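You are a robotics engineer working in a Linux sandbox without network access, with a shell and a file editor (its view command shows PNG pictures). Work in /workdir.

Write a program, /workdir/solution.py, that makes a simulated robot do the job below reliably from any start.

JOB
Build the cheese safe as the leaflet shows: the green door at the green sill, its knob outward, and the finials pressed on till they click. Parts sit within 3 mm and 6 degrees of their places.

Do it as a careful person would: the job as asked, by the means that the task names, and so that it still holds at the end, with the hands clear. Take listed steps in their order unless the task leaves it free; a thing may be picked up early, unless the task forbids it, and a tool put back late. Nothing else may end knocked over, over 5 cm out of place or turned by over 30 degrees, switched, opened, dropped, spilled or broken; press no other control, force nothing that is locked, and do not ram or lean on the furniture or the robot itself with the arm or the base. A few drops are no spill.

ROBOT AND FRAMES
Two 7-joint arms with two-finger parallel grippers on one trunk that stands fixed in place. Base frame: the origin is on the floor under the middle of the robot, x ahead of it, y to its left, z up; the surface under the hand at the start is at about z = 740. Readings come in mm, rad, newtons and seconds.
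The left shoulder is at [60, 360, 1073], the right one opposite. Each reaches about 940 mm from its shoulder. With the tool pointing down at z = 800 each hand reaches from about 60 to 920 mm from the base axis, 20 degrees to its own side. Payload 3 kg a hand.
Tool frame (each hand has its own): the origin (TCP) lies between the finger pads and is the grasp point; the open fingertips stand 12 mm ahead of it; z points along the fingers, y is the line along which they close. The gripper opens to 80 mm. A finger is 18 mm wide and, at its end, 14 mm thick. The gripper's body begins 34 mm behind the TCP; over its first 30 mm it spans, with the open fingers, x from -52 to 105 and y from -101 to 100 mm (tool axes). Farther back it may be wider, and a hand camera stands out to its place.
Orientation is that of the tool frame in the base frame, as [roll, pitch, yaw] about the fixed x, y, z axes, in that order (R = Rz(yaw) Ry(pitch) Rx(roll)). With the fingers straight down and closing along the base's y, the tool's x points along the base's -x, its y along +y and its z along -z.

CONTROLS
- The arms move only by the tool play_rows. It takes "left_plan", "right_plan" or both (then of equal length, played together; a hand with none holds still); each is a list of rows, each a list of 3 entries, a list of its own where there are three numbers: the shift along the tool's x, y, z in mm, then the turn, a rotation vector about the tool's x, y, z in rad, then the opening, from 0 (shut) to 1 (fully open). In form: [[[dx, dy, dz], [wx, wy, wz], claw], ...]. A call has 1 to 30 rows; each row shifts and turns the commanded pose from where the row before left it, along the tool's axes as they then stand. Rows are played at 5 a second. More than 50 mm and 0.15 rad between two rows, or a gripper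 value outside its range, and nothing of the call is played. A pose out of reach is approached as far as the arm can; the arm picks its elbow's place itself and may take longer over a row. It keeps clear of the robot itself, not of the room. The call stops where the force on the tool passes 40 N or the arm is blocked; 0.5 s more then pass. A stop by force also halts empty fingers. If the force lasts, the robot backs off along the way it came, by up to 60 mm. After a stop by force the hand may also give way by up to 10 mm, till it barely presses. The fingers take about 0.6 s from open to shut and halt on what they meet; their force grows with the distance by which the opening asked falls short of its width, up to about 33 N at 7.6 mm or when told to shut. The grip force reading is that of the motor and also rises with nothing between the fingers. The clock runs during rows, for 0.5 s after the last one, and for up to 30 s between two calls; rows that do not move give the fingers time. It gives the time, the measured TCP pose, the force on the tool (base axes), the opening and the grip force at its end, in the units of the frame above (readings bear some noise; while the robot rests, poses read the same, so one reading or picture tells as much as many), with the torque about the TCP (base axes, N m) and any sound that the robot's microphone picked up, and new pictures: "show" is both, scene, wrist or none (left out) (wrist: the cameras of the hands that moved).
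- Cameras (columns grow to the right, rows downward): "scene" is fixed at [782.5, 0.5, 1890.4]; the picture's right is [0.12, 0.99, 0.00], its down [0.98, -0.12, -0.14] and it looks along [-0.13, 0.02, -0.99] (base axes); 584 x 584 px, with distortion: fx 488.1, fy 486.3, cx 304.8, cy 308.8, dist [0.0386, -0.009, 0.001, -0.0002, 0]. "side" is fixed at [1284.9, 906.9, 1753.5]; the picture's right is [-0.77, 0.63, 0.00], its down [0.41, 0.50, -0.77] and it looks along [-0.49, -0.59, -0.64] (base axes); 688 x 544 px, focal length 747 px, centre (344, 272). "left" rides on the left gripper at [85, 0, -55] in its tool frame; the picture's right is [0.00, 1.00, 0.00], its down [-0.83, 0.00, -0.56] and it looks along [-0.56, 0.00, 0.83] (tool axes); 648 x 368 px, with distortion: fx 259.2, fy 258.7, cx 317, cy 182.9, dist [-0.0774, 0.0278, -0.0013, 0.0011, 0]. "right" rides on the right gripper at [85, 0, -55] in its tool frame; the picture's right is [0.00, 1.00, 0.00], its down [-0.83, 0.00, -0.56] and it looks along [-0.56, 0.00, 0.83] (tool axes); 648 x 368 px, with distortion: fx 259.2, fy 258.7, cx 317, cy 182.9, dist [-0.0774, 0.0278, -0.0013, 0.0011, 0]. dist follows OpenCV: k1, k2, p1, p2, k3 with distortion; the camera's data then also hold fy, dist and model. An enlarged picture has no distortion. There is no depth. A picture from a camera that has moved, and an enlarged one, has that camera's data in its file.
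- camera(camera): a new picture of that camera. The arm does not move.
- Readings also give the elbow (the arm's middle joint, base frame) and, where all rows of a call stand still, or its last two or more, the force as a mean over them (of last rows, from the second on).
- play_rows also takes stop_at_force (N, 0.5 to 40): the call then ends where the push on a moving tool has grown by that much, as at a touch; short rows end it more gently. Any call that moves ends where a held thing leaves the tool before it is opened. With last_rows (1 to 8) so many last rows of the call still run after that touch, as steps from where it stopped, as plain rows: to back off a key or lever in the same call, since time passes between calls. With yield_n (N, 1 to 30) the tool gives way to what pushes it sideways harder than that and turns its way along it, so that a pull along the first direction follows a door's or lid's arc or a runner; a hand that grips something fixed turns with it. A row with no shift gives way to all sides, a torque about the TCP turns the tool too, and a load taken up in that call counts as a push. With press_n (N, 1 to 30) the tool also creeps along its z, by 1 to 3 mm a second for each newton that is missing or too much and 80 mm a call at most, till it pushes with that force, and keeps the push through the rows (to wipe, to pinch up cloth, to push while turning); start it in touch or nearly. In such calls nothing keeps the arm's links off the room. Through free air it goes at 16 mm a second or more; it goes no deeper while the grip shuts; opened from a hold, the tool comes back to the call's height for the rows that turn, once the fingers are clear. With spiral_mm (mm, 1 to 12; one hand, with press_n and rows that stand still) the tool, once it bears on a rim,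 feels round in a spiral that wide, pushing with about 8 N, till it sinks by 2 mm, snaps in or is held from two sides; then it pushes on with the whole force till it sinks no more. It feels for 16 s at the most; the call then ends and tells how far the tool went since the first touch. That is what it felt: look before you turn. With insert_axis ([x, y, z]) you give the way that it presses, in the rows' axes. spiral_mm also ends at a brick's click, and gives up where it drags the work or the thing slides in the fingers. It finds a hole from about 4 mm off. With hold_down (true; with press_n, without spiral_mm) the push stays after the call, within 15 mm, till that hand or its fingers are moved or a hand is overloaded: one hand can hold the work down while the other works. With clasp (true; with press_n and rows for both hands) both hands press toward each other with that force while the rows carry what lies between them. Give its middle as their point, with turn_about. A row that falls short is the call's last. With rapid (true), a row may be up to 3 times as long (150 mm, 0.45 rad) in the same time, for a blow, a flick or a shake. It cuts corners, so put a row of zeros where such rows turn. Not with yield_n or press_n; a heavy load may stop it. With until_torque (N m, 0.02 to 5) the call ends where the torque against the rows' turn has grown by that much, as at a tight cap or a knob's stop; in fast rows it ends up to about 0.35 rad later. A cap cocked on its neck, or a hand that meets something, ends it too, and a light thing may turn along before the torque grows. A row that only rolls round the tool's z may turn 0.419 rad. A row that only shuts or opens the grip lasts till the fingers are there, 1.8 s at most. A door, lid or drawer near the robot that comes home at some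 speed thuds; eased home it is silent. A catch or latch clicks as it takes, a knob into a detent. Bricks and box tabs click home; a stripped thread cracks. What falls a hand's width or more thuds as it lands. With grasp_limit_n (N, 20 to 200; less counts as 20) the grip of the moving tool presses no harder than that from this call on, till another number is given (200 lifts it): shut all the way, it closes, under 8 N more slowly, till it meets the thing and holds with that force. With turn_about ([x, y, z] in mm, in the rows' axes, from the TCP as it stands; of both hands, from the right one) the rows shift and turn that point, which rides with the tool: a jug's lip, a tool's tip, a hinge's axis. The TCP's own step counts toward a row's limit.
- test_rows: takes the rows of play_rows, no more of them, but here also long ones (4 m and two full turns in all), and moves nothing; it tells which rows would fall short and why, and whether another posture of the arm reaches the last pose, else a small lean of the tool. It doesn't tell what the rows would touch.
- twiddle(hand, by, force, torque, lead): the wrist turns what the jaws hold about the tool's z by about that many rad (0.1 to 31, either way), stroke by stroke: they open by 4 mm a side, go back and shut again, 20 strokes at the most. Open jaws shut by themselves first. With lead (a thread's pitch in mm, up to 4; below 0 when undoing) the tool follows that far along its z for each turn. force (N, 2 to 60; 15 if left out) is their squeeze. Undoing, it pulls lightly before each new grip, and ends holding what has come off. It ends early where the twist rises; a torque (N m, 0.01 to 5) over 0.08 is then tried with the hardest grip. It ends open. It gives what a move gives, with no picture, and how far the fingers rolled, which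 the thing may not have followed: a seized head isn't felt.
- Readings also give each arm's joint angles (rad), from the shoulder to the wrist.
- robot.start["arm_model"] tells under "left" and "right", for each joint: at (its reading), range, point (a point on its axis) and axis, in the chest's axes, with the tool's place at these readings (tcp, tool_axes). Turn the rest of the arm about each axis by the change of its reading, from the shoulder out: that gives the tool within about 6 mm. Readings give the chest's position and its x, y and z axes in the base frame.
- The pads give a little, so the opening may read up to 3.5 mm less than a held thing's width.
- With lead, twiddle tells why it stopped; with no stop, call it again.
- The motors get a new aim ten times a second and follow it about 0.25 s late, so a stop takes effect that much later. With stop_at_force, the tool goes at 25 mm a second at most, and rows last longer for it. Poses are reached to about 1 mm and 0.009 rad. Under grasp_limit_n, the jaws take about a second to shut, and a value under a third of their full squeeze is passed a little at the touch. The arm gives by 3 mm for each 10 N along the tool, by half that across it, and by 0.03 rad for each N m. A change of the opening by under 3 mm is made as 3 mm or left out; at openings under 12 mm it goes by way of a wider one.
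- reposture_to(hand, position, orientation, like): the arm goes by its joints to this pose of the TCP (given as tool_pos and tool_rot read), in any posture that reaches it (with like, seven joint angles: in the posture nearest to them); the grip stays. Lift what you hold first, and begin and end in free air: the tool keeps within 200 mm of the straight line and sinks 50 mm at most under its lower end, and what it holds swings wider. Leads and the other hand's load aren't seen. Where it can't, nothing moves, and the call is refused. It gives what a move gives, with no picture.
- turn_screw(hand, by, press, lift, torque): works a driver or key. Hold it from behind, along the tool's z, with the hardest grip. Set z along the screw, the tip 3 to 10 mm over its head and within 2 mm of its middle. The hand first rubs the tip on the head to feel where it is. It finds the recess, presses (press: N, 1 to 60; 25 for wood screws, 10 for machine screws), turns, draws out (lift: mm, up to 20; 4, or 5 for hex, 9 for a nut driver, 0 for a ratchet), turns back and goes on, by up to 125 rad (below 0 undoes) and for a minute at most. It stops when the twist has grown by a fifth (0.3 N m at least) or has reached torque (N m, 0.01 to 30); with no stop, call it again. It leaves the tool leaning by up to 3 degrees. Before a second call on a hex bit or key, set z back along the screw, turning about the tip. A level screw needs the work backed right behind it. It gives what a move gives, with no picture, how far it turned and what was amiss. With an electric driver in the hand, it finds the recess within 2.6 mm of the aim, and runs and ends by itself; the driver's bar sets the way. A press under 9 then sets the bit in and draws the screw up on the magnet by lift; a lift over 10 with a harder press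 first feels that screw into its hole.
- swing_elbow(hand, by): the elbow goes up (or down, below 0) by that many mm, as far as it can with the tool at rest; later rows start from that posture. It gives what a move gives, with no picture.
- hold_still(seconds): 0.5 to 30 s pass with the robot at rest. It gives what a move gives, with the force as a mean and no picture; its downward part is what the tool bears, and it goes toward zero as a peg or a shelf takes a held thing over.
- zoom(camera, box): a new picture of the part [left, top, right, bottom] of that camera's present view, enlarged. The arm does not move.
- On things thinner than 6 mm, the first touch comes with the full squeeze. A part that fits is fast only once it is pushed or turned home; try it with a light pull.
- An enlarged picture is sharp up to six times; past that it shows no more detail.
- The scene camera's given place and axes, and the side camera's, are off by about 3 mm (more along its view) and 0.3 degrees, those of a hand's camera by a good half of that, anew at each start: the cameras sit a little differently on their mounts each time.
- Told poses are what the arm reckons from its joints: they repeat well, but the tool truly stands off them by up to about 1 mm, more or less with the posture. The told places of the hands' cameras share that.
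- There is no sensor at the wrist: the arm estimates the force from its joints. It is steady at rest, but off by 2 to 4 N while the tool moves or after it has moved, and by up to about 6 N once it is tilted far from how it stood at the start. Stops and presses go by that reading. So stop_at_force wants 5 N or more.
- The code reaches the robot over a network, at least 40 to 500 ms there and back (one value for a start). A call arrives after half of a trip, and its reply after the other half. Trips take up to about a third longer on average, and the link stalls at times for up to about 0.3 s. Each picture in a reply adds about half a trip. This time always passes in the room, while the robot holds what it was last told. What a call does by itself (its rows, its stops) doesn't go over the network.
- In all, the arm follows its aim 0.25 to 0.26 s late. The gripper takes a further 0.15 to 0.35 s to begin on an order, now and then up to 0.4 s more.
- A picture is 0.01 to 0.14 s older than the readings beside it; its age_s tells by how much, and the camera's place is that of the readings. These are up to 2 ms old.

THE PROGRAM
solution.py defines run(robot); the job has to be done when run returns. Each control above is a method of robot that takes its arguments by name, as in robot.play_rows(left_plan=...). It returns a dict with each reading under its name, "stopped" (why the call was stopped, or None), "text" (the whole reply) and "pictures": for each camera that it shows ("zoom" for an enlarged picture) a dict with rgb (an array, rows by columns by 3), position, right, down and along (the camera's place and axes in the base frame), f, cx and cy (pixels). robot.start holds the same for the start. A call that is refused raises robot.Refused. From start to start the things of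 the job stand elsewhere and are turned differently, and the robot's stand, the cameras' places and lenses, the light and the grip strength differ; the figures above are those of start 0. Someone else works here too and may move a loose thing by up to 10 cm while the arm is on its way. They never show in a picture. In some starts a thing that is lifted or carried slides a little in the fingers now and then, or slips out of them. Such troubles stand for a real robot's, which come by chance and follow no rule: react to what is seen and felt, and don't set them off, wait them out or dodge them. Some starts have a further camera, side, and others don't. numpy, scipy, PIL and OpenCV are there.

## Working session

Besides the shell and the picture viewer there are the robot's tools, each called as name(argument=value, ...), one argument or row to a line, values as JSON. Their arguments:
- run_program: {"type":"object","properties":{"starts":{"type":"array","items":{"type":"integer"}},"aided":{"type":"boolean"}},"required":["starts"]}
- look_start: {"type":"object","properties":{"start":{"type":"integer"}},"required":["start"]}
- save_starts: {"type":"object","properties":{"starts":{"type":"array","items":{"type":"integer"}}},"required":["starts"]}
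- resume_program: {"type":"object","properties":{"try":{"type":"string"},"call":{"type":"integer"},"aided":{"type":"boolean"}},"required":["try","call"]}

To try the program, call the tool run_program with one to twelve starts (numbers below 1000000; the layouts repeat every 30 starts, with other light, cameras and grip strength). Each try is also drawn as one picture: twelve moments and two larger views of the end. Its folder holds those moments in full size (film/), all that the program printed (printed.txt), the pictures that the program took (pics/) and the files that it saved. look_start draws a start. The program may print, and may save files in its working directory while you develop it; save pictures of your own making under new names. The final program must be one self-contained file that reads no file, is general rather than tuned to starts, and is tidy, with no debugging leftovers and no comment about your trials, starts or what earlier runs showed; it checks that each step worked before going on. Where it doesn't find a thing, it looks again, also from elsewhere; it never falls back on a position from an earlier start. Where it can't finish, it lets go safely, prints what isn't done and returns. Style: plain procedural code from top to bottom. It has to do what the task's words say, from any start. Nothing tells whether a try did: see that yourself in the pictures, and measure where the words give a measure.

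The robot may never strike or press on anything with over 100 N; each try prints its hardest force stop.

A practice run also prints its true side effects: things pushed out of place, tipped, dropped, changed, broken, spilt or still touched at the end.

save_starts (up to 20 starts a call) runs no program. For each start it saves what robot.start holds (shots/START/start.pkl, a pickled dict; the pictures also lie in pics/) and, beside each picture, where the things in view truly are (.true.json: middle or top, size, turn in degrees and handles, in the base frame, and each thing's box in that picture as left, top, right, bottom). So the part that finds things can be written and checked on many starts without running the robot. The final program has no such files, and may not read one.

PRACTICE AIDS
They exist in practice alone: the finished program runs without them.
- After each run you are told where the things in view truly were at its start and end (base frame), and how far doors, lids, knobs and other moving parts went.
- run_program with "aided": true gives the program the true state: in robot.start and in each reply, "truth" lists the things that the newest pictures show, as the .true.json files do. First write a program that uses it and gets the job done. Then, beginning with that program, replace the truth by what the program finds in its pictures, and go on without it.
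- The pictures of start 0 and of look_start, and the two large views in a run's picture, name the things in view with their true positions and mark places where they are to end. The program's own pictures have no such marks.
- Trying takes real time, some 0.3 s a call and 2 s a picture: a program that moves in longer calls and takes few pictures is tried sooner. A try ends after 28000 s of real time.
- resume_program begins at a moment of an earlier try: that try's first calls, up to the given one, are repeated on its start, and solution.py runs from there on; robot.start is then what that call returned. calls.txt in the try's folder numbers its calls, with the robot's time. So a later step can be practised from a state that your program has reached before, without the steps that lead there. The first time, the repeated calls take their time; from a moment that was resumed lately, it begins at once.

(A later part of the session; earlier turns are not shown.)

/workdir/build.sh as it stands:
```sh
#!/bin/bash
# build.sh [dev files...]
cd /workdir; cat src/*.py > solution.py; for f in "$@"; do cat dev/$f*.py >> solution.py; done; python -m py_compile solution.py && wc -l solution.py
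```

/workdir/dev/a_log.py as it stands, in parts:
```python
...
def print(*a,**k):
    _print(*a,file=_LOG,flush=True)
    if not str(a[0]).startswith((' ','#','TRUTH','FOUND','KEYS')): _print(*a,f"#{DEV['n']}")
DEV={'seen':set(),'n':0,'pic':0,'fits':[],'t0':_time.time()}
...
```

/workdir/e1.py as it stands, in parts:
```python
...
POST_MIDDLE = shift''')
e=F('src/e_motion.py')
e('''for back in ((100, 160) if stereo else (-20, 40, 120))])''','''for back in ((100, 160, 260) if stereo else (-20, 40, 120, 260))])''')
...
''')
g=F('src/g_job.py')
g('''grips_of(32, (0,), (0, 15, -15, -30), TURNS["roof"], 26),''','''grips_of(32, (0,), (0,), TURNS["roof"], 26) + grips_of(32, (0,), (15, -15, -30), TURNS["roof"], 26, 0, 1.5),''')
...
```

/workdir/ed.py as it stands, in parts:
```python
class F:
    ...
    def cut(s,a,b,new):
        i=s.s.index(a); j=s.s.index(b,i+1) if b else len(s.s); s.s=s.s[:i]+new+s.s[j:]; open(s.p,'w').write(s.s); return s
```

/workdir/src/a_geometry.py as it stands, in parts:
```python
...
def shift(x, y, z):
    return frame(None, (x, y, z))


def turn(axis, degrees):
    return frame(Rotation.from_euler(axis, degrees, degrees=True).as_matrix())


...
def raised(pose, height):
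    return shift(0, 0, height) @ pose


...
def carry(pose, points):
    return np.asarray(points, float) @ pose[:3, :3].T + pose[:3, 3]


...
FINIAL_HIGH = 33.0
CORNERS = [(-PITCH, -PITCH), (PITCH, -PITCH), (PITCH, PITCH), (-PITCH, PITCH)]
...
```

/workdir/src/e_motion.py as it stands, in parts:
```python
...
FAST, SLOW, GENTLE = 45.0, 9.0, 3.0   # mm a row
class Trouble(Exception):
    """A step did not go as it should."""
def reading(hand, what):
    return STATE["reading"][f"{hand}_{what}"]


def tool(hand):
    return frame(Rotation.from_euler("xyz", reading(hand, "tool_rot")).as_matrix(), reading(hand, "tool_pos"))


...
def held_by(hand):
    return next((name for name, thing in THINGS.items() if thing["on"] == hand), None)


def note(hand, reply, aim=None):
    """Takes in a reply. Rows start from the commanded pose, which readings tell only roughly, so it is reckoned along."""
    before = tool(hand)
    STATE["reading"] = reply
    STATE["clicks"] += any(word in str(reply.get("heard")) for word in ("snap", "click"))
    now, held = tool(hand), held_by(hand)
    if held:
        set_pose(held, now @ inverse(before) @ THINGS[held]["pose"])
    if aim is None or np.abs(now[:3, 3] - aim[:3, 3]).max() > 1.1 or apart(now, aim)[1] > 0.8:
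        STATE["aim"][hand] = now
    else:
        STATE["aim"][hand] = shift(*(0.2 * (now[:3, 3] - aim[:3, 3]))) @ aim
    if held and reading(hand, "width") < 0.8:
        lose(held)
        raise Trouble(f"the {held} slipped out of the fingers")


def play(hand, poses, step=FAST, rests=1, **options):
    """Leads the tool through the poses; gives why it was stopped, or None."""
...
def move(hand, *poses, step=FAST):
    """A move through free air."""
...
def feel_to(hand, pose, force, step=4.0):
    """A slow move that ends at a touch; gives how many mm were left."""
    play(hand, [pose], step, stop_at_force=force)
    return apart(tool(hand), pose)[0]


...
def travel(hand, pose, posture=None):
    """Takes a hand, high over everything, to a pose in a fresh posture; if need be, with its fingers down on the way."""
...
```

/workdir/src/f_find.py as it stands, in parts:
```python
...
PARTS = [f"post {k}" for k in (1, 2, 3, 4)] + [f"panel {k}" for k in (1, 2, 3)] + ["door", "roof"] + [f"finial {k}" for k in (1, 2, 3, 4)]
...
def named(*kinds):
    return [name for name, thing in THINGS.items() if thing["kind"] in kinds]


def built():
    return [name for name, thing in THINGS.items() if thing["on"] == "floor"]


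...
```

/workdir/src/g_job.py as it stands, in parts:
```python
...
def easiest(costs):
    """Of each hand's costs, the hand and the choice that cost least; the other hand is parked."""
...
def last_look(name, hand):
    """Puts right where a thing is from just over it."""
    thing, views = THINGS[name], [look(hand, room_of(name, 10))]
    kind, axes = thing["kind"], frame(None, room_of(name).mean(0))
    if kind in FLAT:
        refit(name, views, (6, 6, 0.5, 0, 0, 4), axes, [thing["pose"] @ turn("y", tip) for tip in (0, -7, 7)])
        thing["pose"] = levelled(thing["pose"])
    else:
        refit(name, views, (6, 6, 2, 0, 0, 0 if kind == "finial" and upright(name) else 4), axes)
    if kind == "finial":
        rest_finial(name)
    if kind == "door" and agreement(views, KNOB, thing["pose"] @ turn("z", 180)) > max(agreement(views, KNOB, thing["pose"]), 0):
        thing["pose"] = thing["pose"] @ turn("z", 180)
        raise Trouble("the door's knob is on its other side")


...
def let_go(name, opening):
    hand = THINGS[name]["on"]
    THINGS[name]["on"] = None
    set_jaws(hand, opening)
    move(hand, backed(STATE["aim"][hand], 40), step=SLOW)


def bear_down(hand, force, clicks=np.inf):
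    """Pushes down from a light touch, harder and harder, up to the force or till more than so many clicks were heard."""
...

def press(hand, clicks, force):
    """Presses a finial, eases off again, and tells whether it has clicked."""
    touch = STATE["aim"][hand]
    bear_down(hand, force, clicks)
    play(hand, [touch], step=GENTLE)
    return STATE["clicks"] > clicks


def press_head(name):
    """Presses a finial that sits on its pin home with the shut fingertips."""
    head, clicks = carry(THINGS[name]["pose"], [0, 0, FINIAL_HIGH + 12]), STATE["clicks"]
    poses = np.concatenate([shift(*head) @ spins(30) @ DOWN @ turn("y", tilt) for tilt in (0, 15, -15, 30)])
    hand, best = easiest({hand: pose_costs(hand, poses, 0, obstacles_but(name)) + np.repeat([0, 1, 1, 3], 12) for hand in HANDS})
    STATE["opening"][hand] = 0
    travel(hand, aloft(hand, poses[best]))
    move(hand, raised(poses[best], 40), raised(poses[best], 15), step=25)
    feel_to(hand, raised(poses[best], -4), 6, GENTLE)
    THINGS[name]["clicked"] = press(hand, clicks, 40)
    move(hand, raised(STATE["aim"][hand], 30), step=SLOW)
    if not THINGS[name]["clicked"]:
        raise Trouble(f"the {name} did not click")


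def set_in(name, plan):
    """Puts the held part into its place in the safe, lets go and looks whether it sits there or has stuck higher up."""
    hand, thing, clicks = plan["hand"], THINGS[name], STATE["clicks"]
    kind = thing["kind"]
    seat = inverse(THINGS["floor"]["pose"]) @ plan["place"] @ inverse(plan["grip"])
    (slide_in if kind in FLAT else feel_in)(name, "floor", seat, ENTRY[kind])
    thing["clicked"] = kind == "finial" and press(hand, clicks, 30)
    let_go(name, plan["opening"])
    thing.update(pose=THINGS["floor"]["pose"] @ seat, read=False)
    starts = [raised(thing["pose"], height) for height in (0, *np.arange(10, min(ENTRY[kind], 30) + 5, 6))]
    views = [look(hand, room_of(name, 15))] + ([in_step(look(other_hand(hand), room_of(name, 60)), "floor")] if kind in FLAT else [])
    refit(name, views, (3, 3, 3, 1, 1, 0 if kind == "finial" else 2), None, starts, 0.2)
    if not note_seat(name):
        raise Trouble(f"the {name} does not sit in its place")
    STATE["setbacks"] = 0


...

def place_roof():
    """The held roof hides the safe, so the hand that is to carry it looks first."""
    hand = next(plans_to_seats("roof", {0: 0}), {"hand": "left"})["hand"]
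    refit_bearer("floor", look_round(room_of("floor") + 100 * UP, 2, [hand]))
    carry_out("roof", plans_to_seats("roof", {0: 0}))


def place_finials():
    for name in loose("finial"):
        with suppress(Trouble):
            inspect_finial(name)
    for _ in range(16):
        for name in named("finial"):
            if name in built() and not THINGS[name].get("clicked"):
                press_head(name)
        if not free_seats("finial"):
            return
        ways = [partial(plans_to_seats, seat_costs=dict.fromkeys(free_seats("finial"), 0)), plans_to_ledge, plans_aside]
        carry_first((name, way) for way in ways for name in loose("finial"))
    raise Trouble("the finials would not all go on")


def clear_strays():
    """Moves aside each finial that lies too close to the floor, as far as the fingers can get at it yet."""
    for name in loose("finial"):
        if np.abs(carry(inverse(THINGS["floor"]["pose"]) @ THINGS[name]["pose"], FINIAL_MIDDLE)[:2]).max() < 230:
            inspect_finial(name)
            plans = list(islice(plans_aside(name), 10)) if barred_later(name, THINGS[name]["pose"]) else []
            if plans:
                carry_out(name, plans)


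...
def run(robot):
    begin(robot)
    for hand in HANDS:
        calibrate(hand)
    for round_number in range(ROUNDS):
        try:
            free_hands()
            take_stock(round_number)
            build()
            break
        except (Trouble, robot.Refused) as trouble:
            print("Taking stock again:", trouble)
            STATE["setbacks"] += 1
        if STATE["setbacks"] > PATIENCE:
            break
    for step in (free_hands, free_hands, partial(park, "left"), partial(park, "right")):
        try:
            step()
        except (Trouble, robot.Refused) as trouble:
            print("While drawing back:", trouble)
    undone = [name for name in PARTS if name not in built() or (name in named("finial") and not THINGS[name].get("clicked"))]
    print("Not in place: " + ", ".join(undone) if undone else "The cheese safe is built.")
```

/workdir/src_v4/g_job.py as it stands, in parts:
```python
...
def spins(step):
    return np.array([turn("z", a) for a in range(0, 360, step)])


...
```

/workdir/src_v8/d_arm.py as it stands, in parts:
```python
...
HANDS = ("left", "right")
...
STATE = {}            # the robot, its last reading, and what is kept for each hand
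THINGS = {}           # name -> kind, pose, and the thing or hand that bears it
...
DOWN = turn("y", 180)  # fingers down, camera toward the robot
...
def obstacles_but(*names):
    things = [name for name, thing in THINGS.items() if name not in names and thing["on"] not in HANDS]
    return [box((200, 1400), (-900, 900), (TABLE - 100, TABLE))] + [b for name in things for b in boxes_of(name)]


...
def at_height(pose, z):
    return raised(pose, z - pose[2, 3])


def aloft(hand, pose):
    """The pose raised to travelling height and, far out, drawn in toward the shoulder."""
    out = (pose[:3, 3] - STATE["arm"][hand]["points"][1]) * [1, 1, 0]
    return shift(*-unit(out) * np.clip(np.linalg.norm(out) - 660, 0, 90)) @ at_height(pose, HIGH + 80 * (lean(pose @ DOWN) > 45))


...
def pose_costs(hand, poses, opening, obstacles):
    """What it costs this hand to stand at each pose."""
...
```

```bash
cd /workdir && cat > e2.py <<'E'
from ed import F
e=F('src/e_motion.py')
e('''    STATE["clicks"] += any(word in str(reply.get("heard")) for word in ("snap", "click"))
''','''    heard = str(reply.get("heard"))
    STATE["clicks"] += heard.count("snap") + heard.count("click") - heard.count("pop")
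''')
g=F('src/g_job.py')
g.cut('def press(hand','def set_in(','''def press(hand, clicks, force):
    """Presses on a finial till it clicks, and eases off without pulling on it."""
    touch = STATE["aim"][hand]
    bear_down(hand, force, clicks)
    play(hand, [at_height(touch, tool(hand)[2, 3])], step=GENTLE)


def press_head(name):
    """Presses a finial that sits on its pin with the shut fingertips."""
    head, clicks = carry(THINGS[name]["pose"], [0, 0, FINIAL_HIGH + 12]), STATE["clicks"]
    poses = np.concatenate([shift(*head) @ spins(30) @ DOWN @ turn("y", tilt) for tilt in (0, 15, -15, 30)])
    hand, best = easiest({hand: pose_costs(hand, poses, 0, obstacles_but(name)) + np.repeat([0, 1, 1, 3], 12) for hand in HANDS})
    STATE["opening"][hand] = 0
    travel(hand, aloft(hand, poses[best]))
    move(hand, raised(poses[best], 40), raised(poses[best], 15), step=25)
    feel_to(hand, raised(poses[best], -4), 6, GENTLE)
    press(hand, clicks, 40)
    move(hand, raised(STATE["aim"][hand], 30), step=SLOW)


''')
g('''    thing["clicked"] = kind == "finial" and press(hand, clicks, 30)
    let_go(name, plan["opening"])
    thing.update(pose=THINGS["floor"]["pose"] @ seat, read=False)
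''','''    if kind == "finial":
        press(hand, clicks, 30)
    let_go(name, plan["opening"])
    thing.update(pose=THINGS["floor"]["pose"] @ seat, read=False, clicked=STATE["clicks"] > clicks)
''')
g('''        for name in named("finial"):
            if name in built() and not THINGS[name].get("clicked"):
                press_head(name)
        if not free_seats''','''        if not free_seats''')
g('''def clear_strays():''','''def press_finials():
    """Presses on the finials, the doubtful ones first, till a click has been heard for each."""
    for name in sorted(named("finial"), key=lambda name: THINGS[name].get("clicked", False)):
        if STATE["clicks"] < len(CORNERS):
            press_head(name)
    if STATE["clicks"] < len(CORNERS):
        raise Trouble("a finial has not clicked")


def clear_strays():''')
g('''        place_roof()
    place_finials()
''','''        place_roof()
    place_finials()
    press_finials()
''')
g('''    undone = [name for name in PARTS if name not in built() or (name in named("finial") and not THINGS[name].get("clicked"))]
    print("Not in place: " + ", ".join(undone) if undone else "The cheese safe is built.")''',
'''    undone = [f"the {name} is not in place" for name in PARTS if name not in built()]
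    undone += ["not every finial has clicked"] * (STATE["clicks"] < len(CORNERS))
    print("Not done: " + "; ".join(undone) if undone else "The cheese safe is built.")''')
E
python e2.py; cat > dev/h_head.py <<'E'
_press=press
def press(hand,clicks,force):
    DEV['np']=DEV.get('np',0)+1
    if held_by(hand) and DEV['np']<4: return
    _press(hand,clicks,force); print('pressed',held_by(hand),STATE['clicks'],reading(hand,'tool_pos'))
E
./build.sh a c l h
```

```text
2202 solution.py
```

run_program(
  starts=[18,15,21,29],
  aided=true,
)

```text
start 18: the program ran to its end; ended at 1247 s after 571 calls; force stops 0; side effects: none; picture: runs/038_start18/film.png
truly, at the start (base frame, mm): cheese safe floor middle [702.0, 80.0, 752.0], turned -87.0 degrees; grooved post middle [725.0, -95.0, 844.0], turned 90.0 degrees; grooved post middle [655.0, -95.0, 844.0], turned 180.0 degrees; grooved post middle [585.0, -95.0, 844.0], turned 90.0 degrees; grooved post middle [515.0, -95.0, 844.0], turned 0.0 degrees; gauze door middle [731.0, -235.0, 821.0], turned 90.0 degrees; gauze panel middle [655.0, -235.0, 821.0], turned 90.0 degrees; gauze panel middle [585.0, -235.0, 821.0], turned 90.0 degrees; gauze panel middle [515.0, -235.0, 821.0], turned 90.0 degrees; cheese safe roof middle [588.0, 358.0, 789.0], turned 90.0 degrees; wooden finial middle [742.0, 205.0, 752.0], turned -97.0 degrees; wooden finial middle [729.0, 291.0, 764.0], turned 172.0 degrees; wooden finial middle [736.0, 388.0, 768.0], turned 90.0 degrees; wooden finial middle [736.0, 448.0, 768.0], turned 90.0 degrees; panel board middle [620.0, -195.0, 754.0], turned 90.0 degrees; roof board middle [618.0, 358.0, 751.0], turned 90.0 degrees
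truly, at the end (base frame, mm): cheese safe floor middle [602.0, 80.0, 752.0], turned -91.0 degrees; grooved post middle [524.0, 162.0, 842.0], turned -89.0 degrees; grooved post middle [680.0, -1.0, 842.0], turned 89.0 degrees; grooved post middle [684.0, 158.0, 842.0], turned 178.0 degrees; grooved post middle [520.0, 2.0, 842.0], turned -2.0 degrees; gauze door middle [517.0, 83.0, 833.0], turned -92.0 degrees; gauze panel middle [605.0, 161.0, 833.0], turned -1.0 degrees; gauze panel middle [600.0, 0.0, 833.0], turned 178.0 degrees; gauze panel middle [682.0, 78.0, 833.0], turned 88.0 degrees; cheese safe roof middle [603.0, 81.0, 931.0], turned 89.0 degrees; wooden finial middle [524.0, 162.0, 933.0], turned -22.0 degrees; wooden finial middle [520.0, 2.0, 933.0], turned 102.0 degrees; wooden finial middle [680.0, -1.0, 933.0], turned 93.0 degrees; wooden finial middle [684.0, 158.0, 933.0], turned 88.0 degrees; copper jam pan middle [420.0, -810.0, 905.0], turned 90.0 degrees; leaflet middle [350.0, 415.0, 873.0], turned 90.0 degrees
miss finial 3  #377
miss finial 3  #382
Taking stock again: the finial 4 is not where it was #395
miss finial 2  #532
pressed finial 2 2 [519.9, 2.6, 933.2] #542
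pressed None 3 [524.3, 162.7, 961.3] #555
pressed None 4 [679.2, -1.9, 962.1] #568
The cheese safe is built. #571
calls 571 sim 1247.2 real 1392 #571

start 15: the program ran to its end; ended at 948 s after 483 calls; force stops 0; side effects: none; picture: runs/038_start15/film.png
truly, at the start (base frame, mm): cheese safe floor middle [545.0, -34.0, 752.0], turned 89.0 degrees; grooved post middle [675.0, -195.0, 844.0], turned 90.0 degrees; grooved post middle [605.0, -195.0, 844.0], turned 180.0 degrees; grooved post middle [535.0, -195.0, 844.0], turned 90.0 degrees; grooved post middle [465.0, -195.0, 844.0], turned 0.0 degrees; gauze door middle [681.0, -335.0, 821.0], turned 90.0 degrees; gauze panel middle [605.0, -335.0, 821.0], turned 90.0 degrees; gauze panel middle [535.0, -335.0, 821.0], turned 90.0 degrees; gauze panel middle [465.0, -335.0, 821.0], turned 90.0 degrees; cheese safe roof middle [540.0, 255.0, 789.0], turned 90.0 degrees; wooden finial middle [679.0, 130.0, 764.0], turned -146.0 degrees; wooden finial middle [688.0, 225.0, 768.0], turned 90.0 degrees; wooden finial middle [689.0, 279.0, 764.0], turned 16.0 degrees; wooden finial middle [688.0, 345.0, 768.0], turned 90.0 degrees; panel board middle [570.0, -295.0, 754.0], turned 90.0 degrees; roof board middle [570.0, 255.0, 751.0], turned 90.0 degrees
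truly, at the end (base frame, mm): cheese safe floor middle [545.0, -34.0, 752.0], turned 89.0 degrees; grooved post middle [626.0, 45.0, 842.0], turned 179.0 degrees; grooved post middle [624.0, -115.0, 842.0], turned 89.0 degrees; grooved post middle [465.0, 48.0, 842.0], turned -91.0 degrees; grooved post middle [463.0, -113.0, 842.0], turned -1.0 degrees; gauze door middle [631.0, -35.0, 833.0], turned 89.0 degrees; gauze panel middle [545.0, 46.0, 833.0], turned 179.0 degrees; gauze panel middle [465.0, -32.0, 833.0], turned 89.0 degrees; gauze panel middle [543.0, -114.0, 833.0], turned 179.0 degrees; cheese safe roof middle [545.0, -34.0, 932.0], turned 89.0 degrees; wooden finial middle [463.0, -113.0, 933.0], turned 74.0 degrees; wooden finial middle [626.0, 45.0, 933.0], turned 89.0 degrees; wooden finial middle [465.0, 48.0, 933.0], turned 104.0 degrees; wooden finial middle [624.0, -116.0, 933.0], turned 91.0 degrees; copper jam pan middle [370.0, -910.0, 905.0], turned 90.0 degrees; checked napkin middle [352.0, -434.0, 765.0], its own corners [[330.0, -432.0, 752.0], [331.0, -319.0, 744.0], [350.0, -547.0, 772.0], [317.0, -495.0, 740.0]], 19% lying open
miss finial 4  #345
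pressed finial 2 1 [465.0, 48.3, 933.8] #444
pressed None 2 [462.5, -112.7, 961.6] #457
pressed None 3 [625.1, 45.5, 961.5] #467
pressed None 4 [622.4, -115.4, 961.3] #480
The cheese safe is built. #483
calls 483 sim 948.2 real 1132 #483

start 21: the program ran to its end; ended at 1262 s after 566 calls; force stops 0; side effects: none; picture: runs/038_start21/film.png
truly, at the start (base frame, mm): cheese safe floor middle [646.0, -110.0, 752.0], turned 97.0 degrees; grooved post middle [775.0, -295.0, 844.0], turned 90.0 degrees; grooved post middle [705.0, -295.0, 844.0], turned 180.0 degrees; grooved post middle [635.0, -295.0, 844.0], turned 90.0 degrees; grooved post middle [565.0, -295.0, 844.0], turned 0.0 degrees; gauze door middle [781.0, -435.0, 821.0], turned 90.0 degrees; gauze panel middle [705.0, -435.0, 821.0], turned 90.0 degrees; gauze panel middle [635.0, -435.0, 821.0], turned 90.0 degrees; gauze panel middle [565.0, -435.0, 821.0], turned 90.0 degrees; cheese safe roof middle [646.0, 150.0, 789.0], turned 91.0 degrees; wooden finial middle [777.0, 82.0, 764.0], turned -29.0 degrees; wooden finial middle [794.0, 123.0, 768.0], turned 91.0 degrees; wooden finial middle [785.0, 174.0, 764.0], turned 62.0 degrees; wooden finial middle [792.0, 243.0, 768.0], turned 91.0 degrees; checked napkin middle [452.0, -534.0, 765.0], its own corners [[430.0, -532.0, 752.0], [431.0, -419.0, 744.0], [450.0, -647.0, 772.0], [417.0, -595.0, 740.0]], 19% lying open; red tea towel middle [338.0, -771.0, 686.0], its own corners [[197.0, -777.0, 538.0], [466.0, -784.0, 529.0], [476.0, -760.0, 603.0], [201.0, -761.0, 596.0]], 6% lying open
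truly, at the end (base frame, mm): cheese safe floor middle [646.0, -110.0, 752.0], turned 97.0 degrees; grooved post middle [736.0, -180.0, 842.0], turned 97.0 degrees; grooved post middle [557.0, -41.0, 842.0], turned -82.0 degrees; grooved post middle [716.0, -21.0, 842.0], turned -173.0 degrees; grooved post middle [577.0, -200.0, 842.0], turned 7.0 degrees; gauze door middle [732.0, -99.0, 833.0], turned 97.0 degrees; gauze panel middle [657.0, -190.0, 833.0], turned 8.0 degrees; gauze panel middle [637.0, -31.0, 833.0], turned 7.0 degrees; gauze panel middle [567.0, -121.0, 833.0], turned 97.0 degrees; cheese safe roof middle [647.0, -111.0, 932.0], turned -173.0 degrees; wooden finial middle [736.0, -180.0, 933.0], turned 122.0 degrees; wooden finial middle [716.0, -21.0, 933.0], turned 99.0 degrees; wooden finial middle [577.0, -200.0, 933.0], turned 122.0 degrees; wooden finial middle [557.0, -41.0, 933.0], turned 98.0 degrees; checked napkin middle [452.0, -534.0, 765.0], its own corners [[430.0, -532.0, 752.0], [431.0, -419.0, 744.0], [450.0, -647.0, 772.0], [417.0, -595.0, 740.0]], 19% lying open
Taking stock again: the fingers met something near the finial 3 #298
Taking stock again: the finial 1 is not where it was #403
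pressed finial 2 3 [577.3, -200.2, 931.3] #550
pressed None 4 [737.7, -180.0, 961.7] #563
The cheese safe is built. #566
calls 566 sim 1261.8 real 1399 #566

start 29: the program ran to its end; ended at 1297 s after 569 calls; force stops 0; side effects: none; picture: runs/038_start29/film.png
truly, at the start (base frame, mm): cheese safe floor middle [716.0, 10.0, 752.0], turned -93.0 degrees; grooved post middle [575.0, 195.0, 844.0], turned -90.0 degrees; grooved post middle [645.0, 195.0, 844.0], turned 0.0 degrees; grooved post middle [715.0, 195.0, 844.0], turned -90.0 degrees; grooved post middle [785.0, 195.0, 844.0], turned 180.0 degrees; gauze door middle [569.0, 335.0, 821.0], turned -90.0 degrees; gauze panel middle [645.0, 335.0, 821.0], turned -90.0 degrees; gauze panel middle [715.0, 335.0, 821.0], turned -90.0 degrees; gauze panel middle [785.0, 335.0, 821.0], turned -90.0 degrees; cheese safe roof middle [705.0, -257.0, 789.0], turned -89.0 degrees; wooden finial middle [564.0, -114.0, 752.0], turned 92.0 degrees; wooden finial middle [557.0, -229.0, 768.0], turned -89.0 degrees; wooden finial middle [555.0, -269.0, 764.0], turned 175.0 degrees; wooden finial middle [567.0, -328.0, 764.0], turned -154.0 degrees; roof board middle [675.0, -258.0, 751.0], turned -89.0 degrees
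truly, at the end (base frame, mm): cheese safe floor middle [648.0, 18.0, 752.0], turned -93.0 degrees; grooved post middle [724.0, -66.0, 842.0], turned 88.0 degrees; grooved post middle [564.0, -58.0, 842.0], turned -3.0 degrees; grooved post middle [733.0, 93.0, 842.0], turned 177.0 degrees; grooved post middle [572.0, 102.0, 842.0], turned -92.0 degrees; gauze door middle [563.0, 22.0, 833.0], turned -93.0 degrees; gauze panel middle [653.0, 97.0, 833.0], turned -3.0 degrees; gauze panel middle [644.0, -63.0, 833.0], turned -3.0 degrees; gauze panel middle [728.0, 14.0, 833.0], turned -93.0 degrees; cheese safe roof middle [648.0, 17.0, 931.0], turned -93.0 degrees; wooden finial middle [572.0, 102.0, 933.0], turned -18.0 degrees; wooden finial middle [724.0, -66.0, 933.0], turned -92.0 degrees; wooden finial middle [564.0, -58.0, 933.0], turned -82.0 degrees; wooden finial middle [733.0, 93.0, 933.0], turned -172.0 degrees
Taking stock again: the finial 2 is not where it was #42
Taking stock again: there is no way to take the next part #464
SLID finial #507 s0.76 d[-3.6, 0.9, 4.1] r[-0.1, -12.2, 0.5] #507
pressed finial 2 2 [571.7, 101.3, 932.4] #540
pressed None 3 [564.4, -58.5, 962.1] #556
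pressed None 4 [725.9, -66.2, 962.2] #566
The cheese safe is built. #569
calls 569 sim 1296.4 real 1417 #569
```

```bash
cd /workdir && ./build.sh a c l
```

```text
2197 solution.py
```

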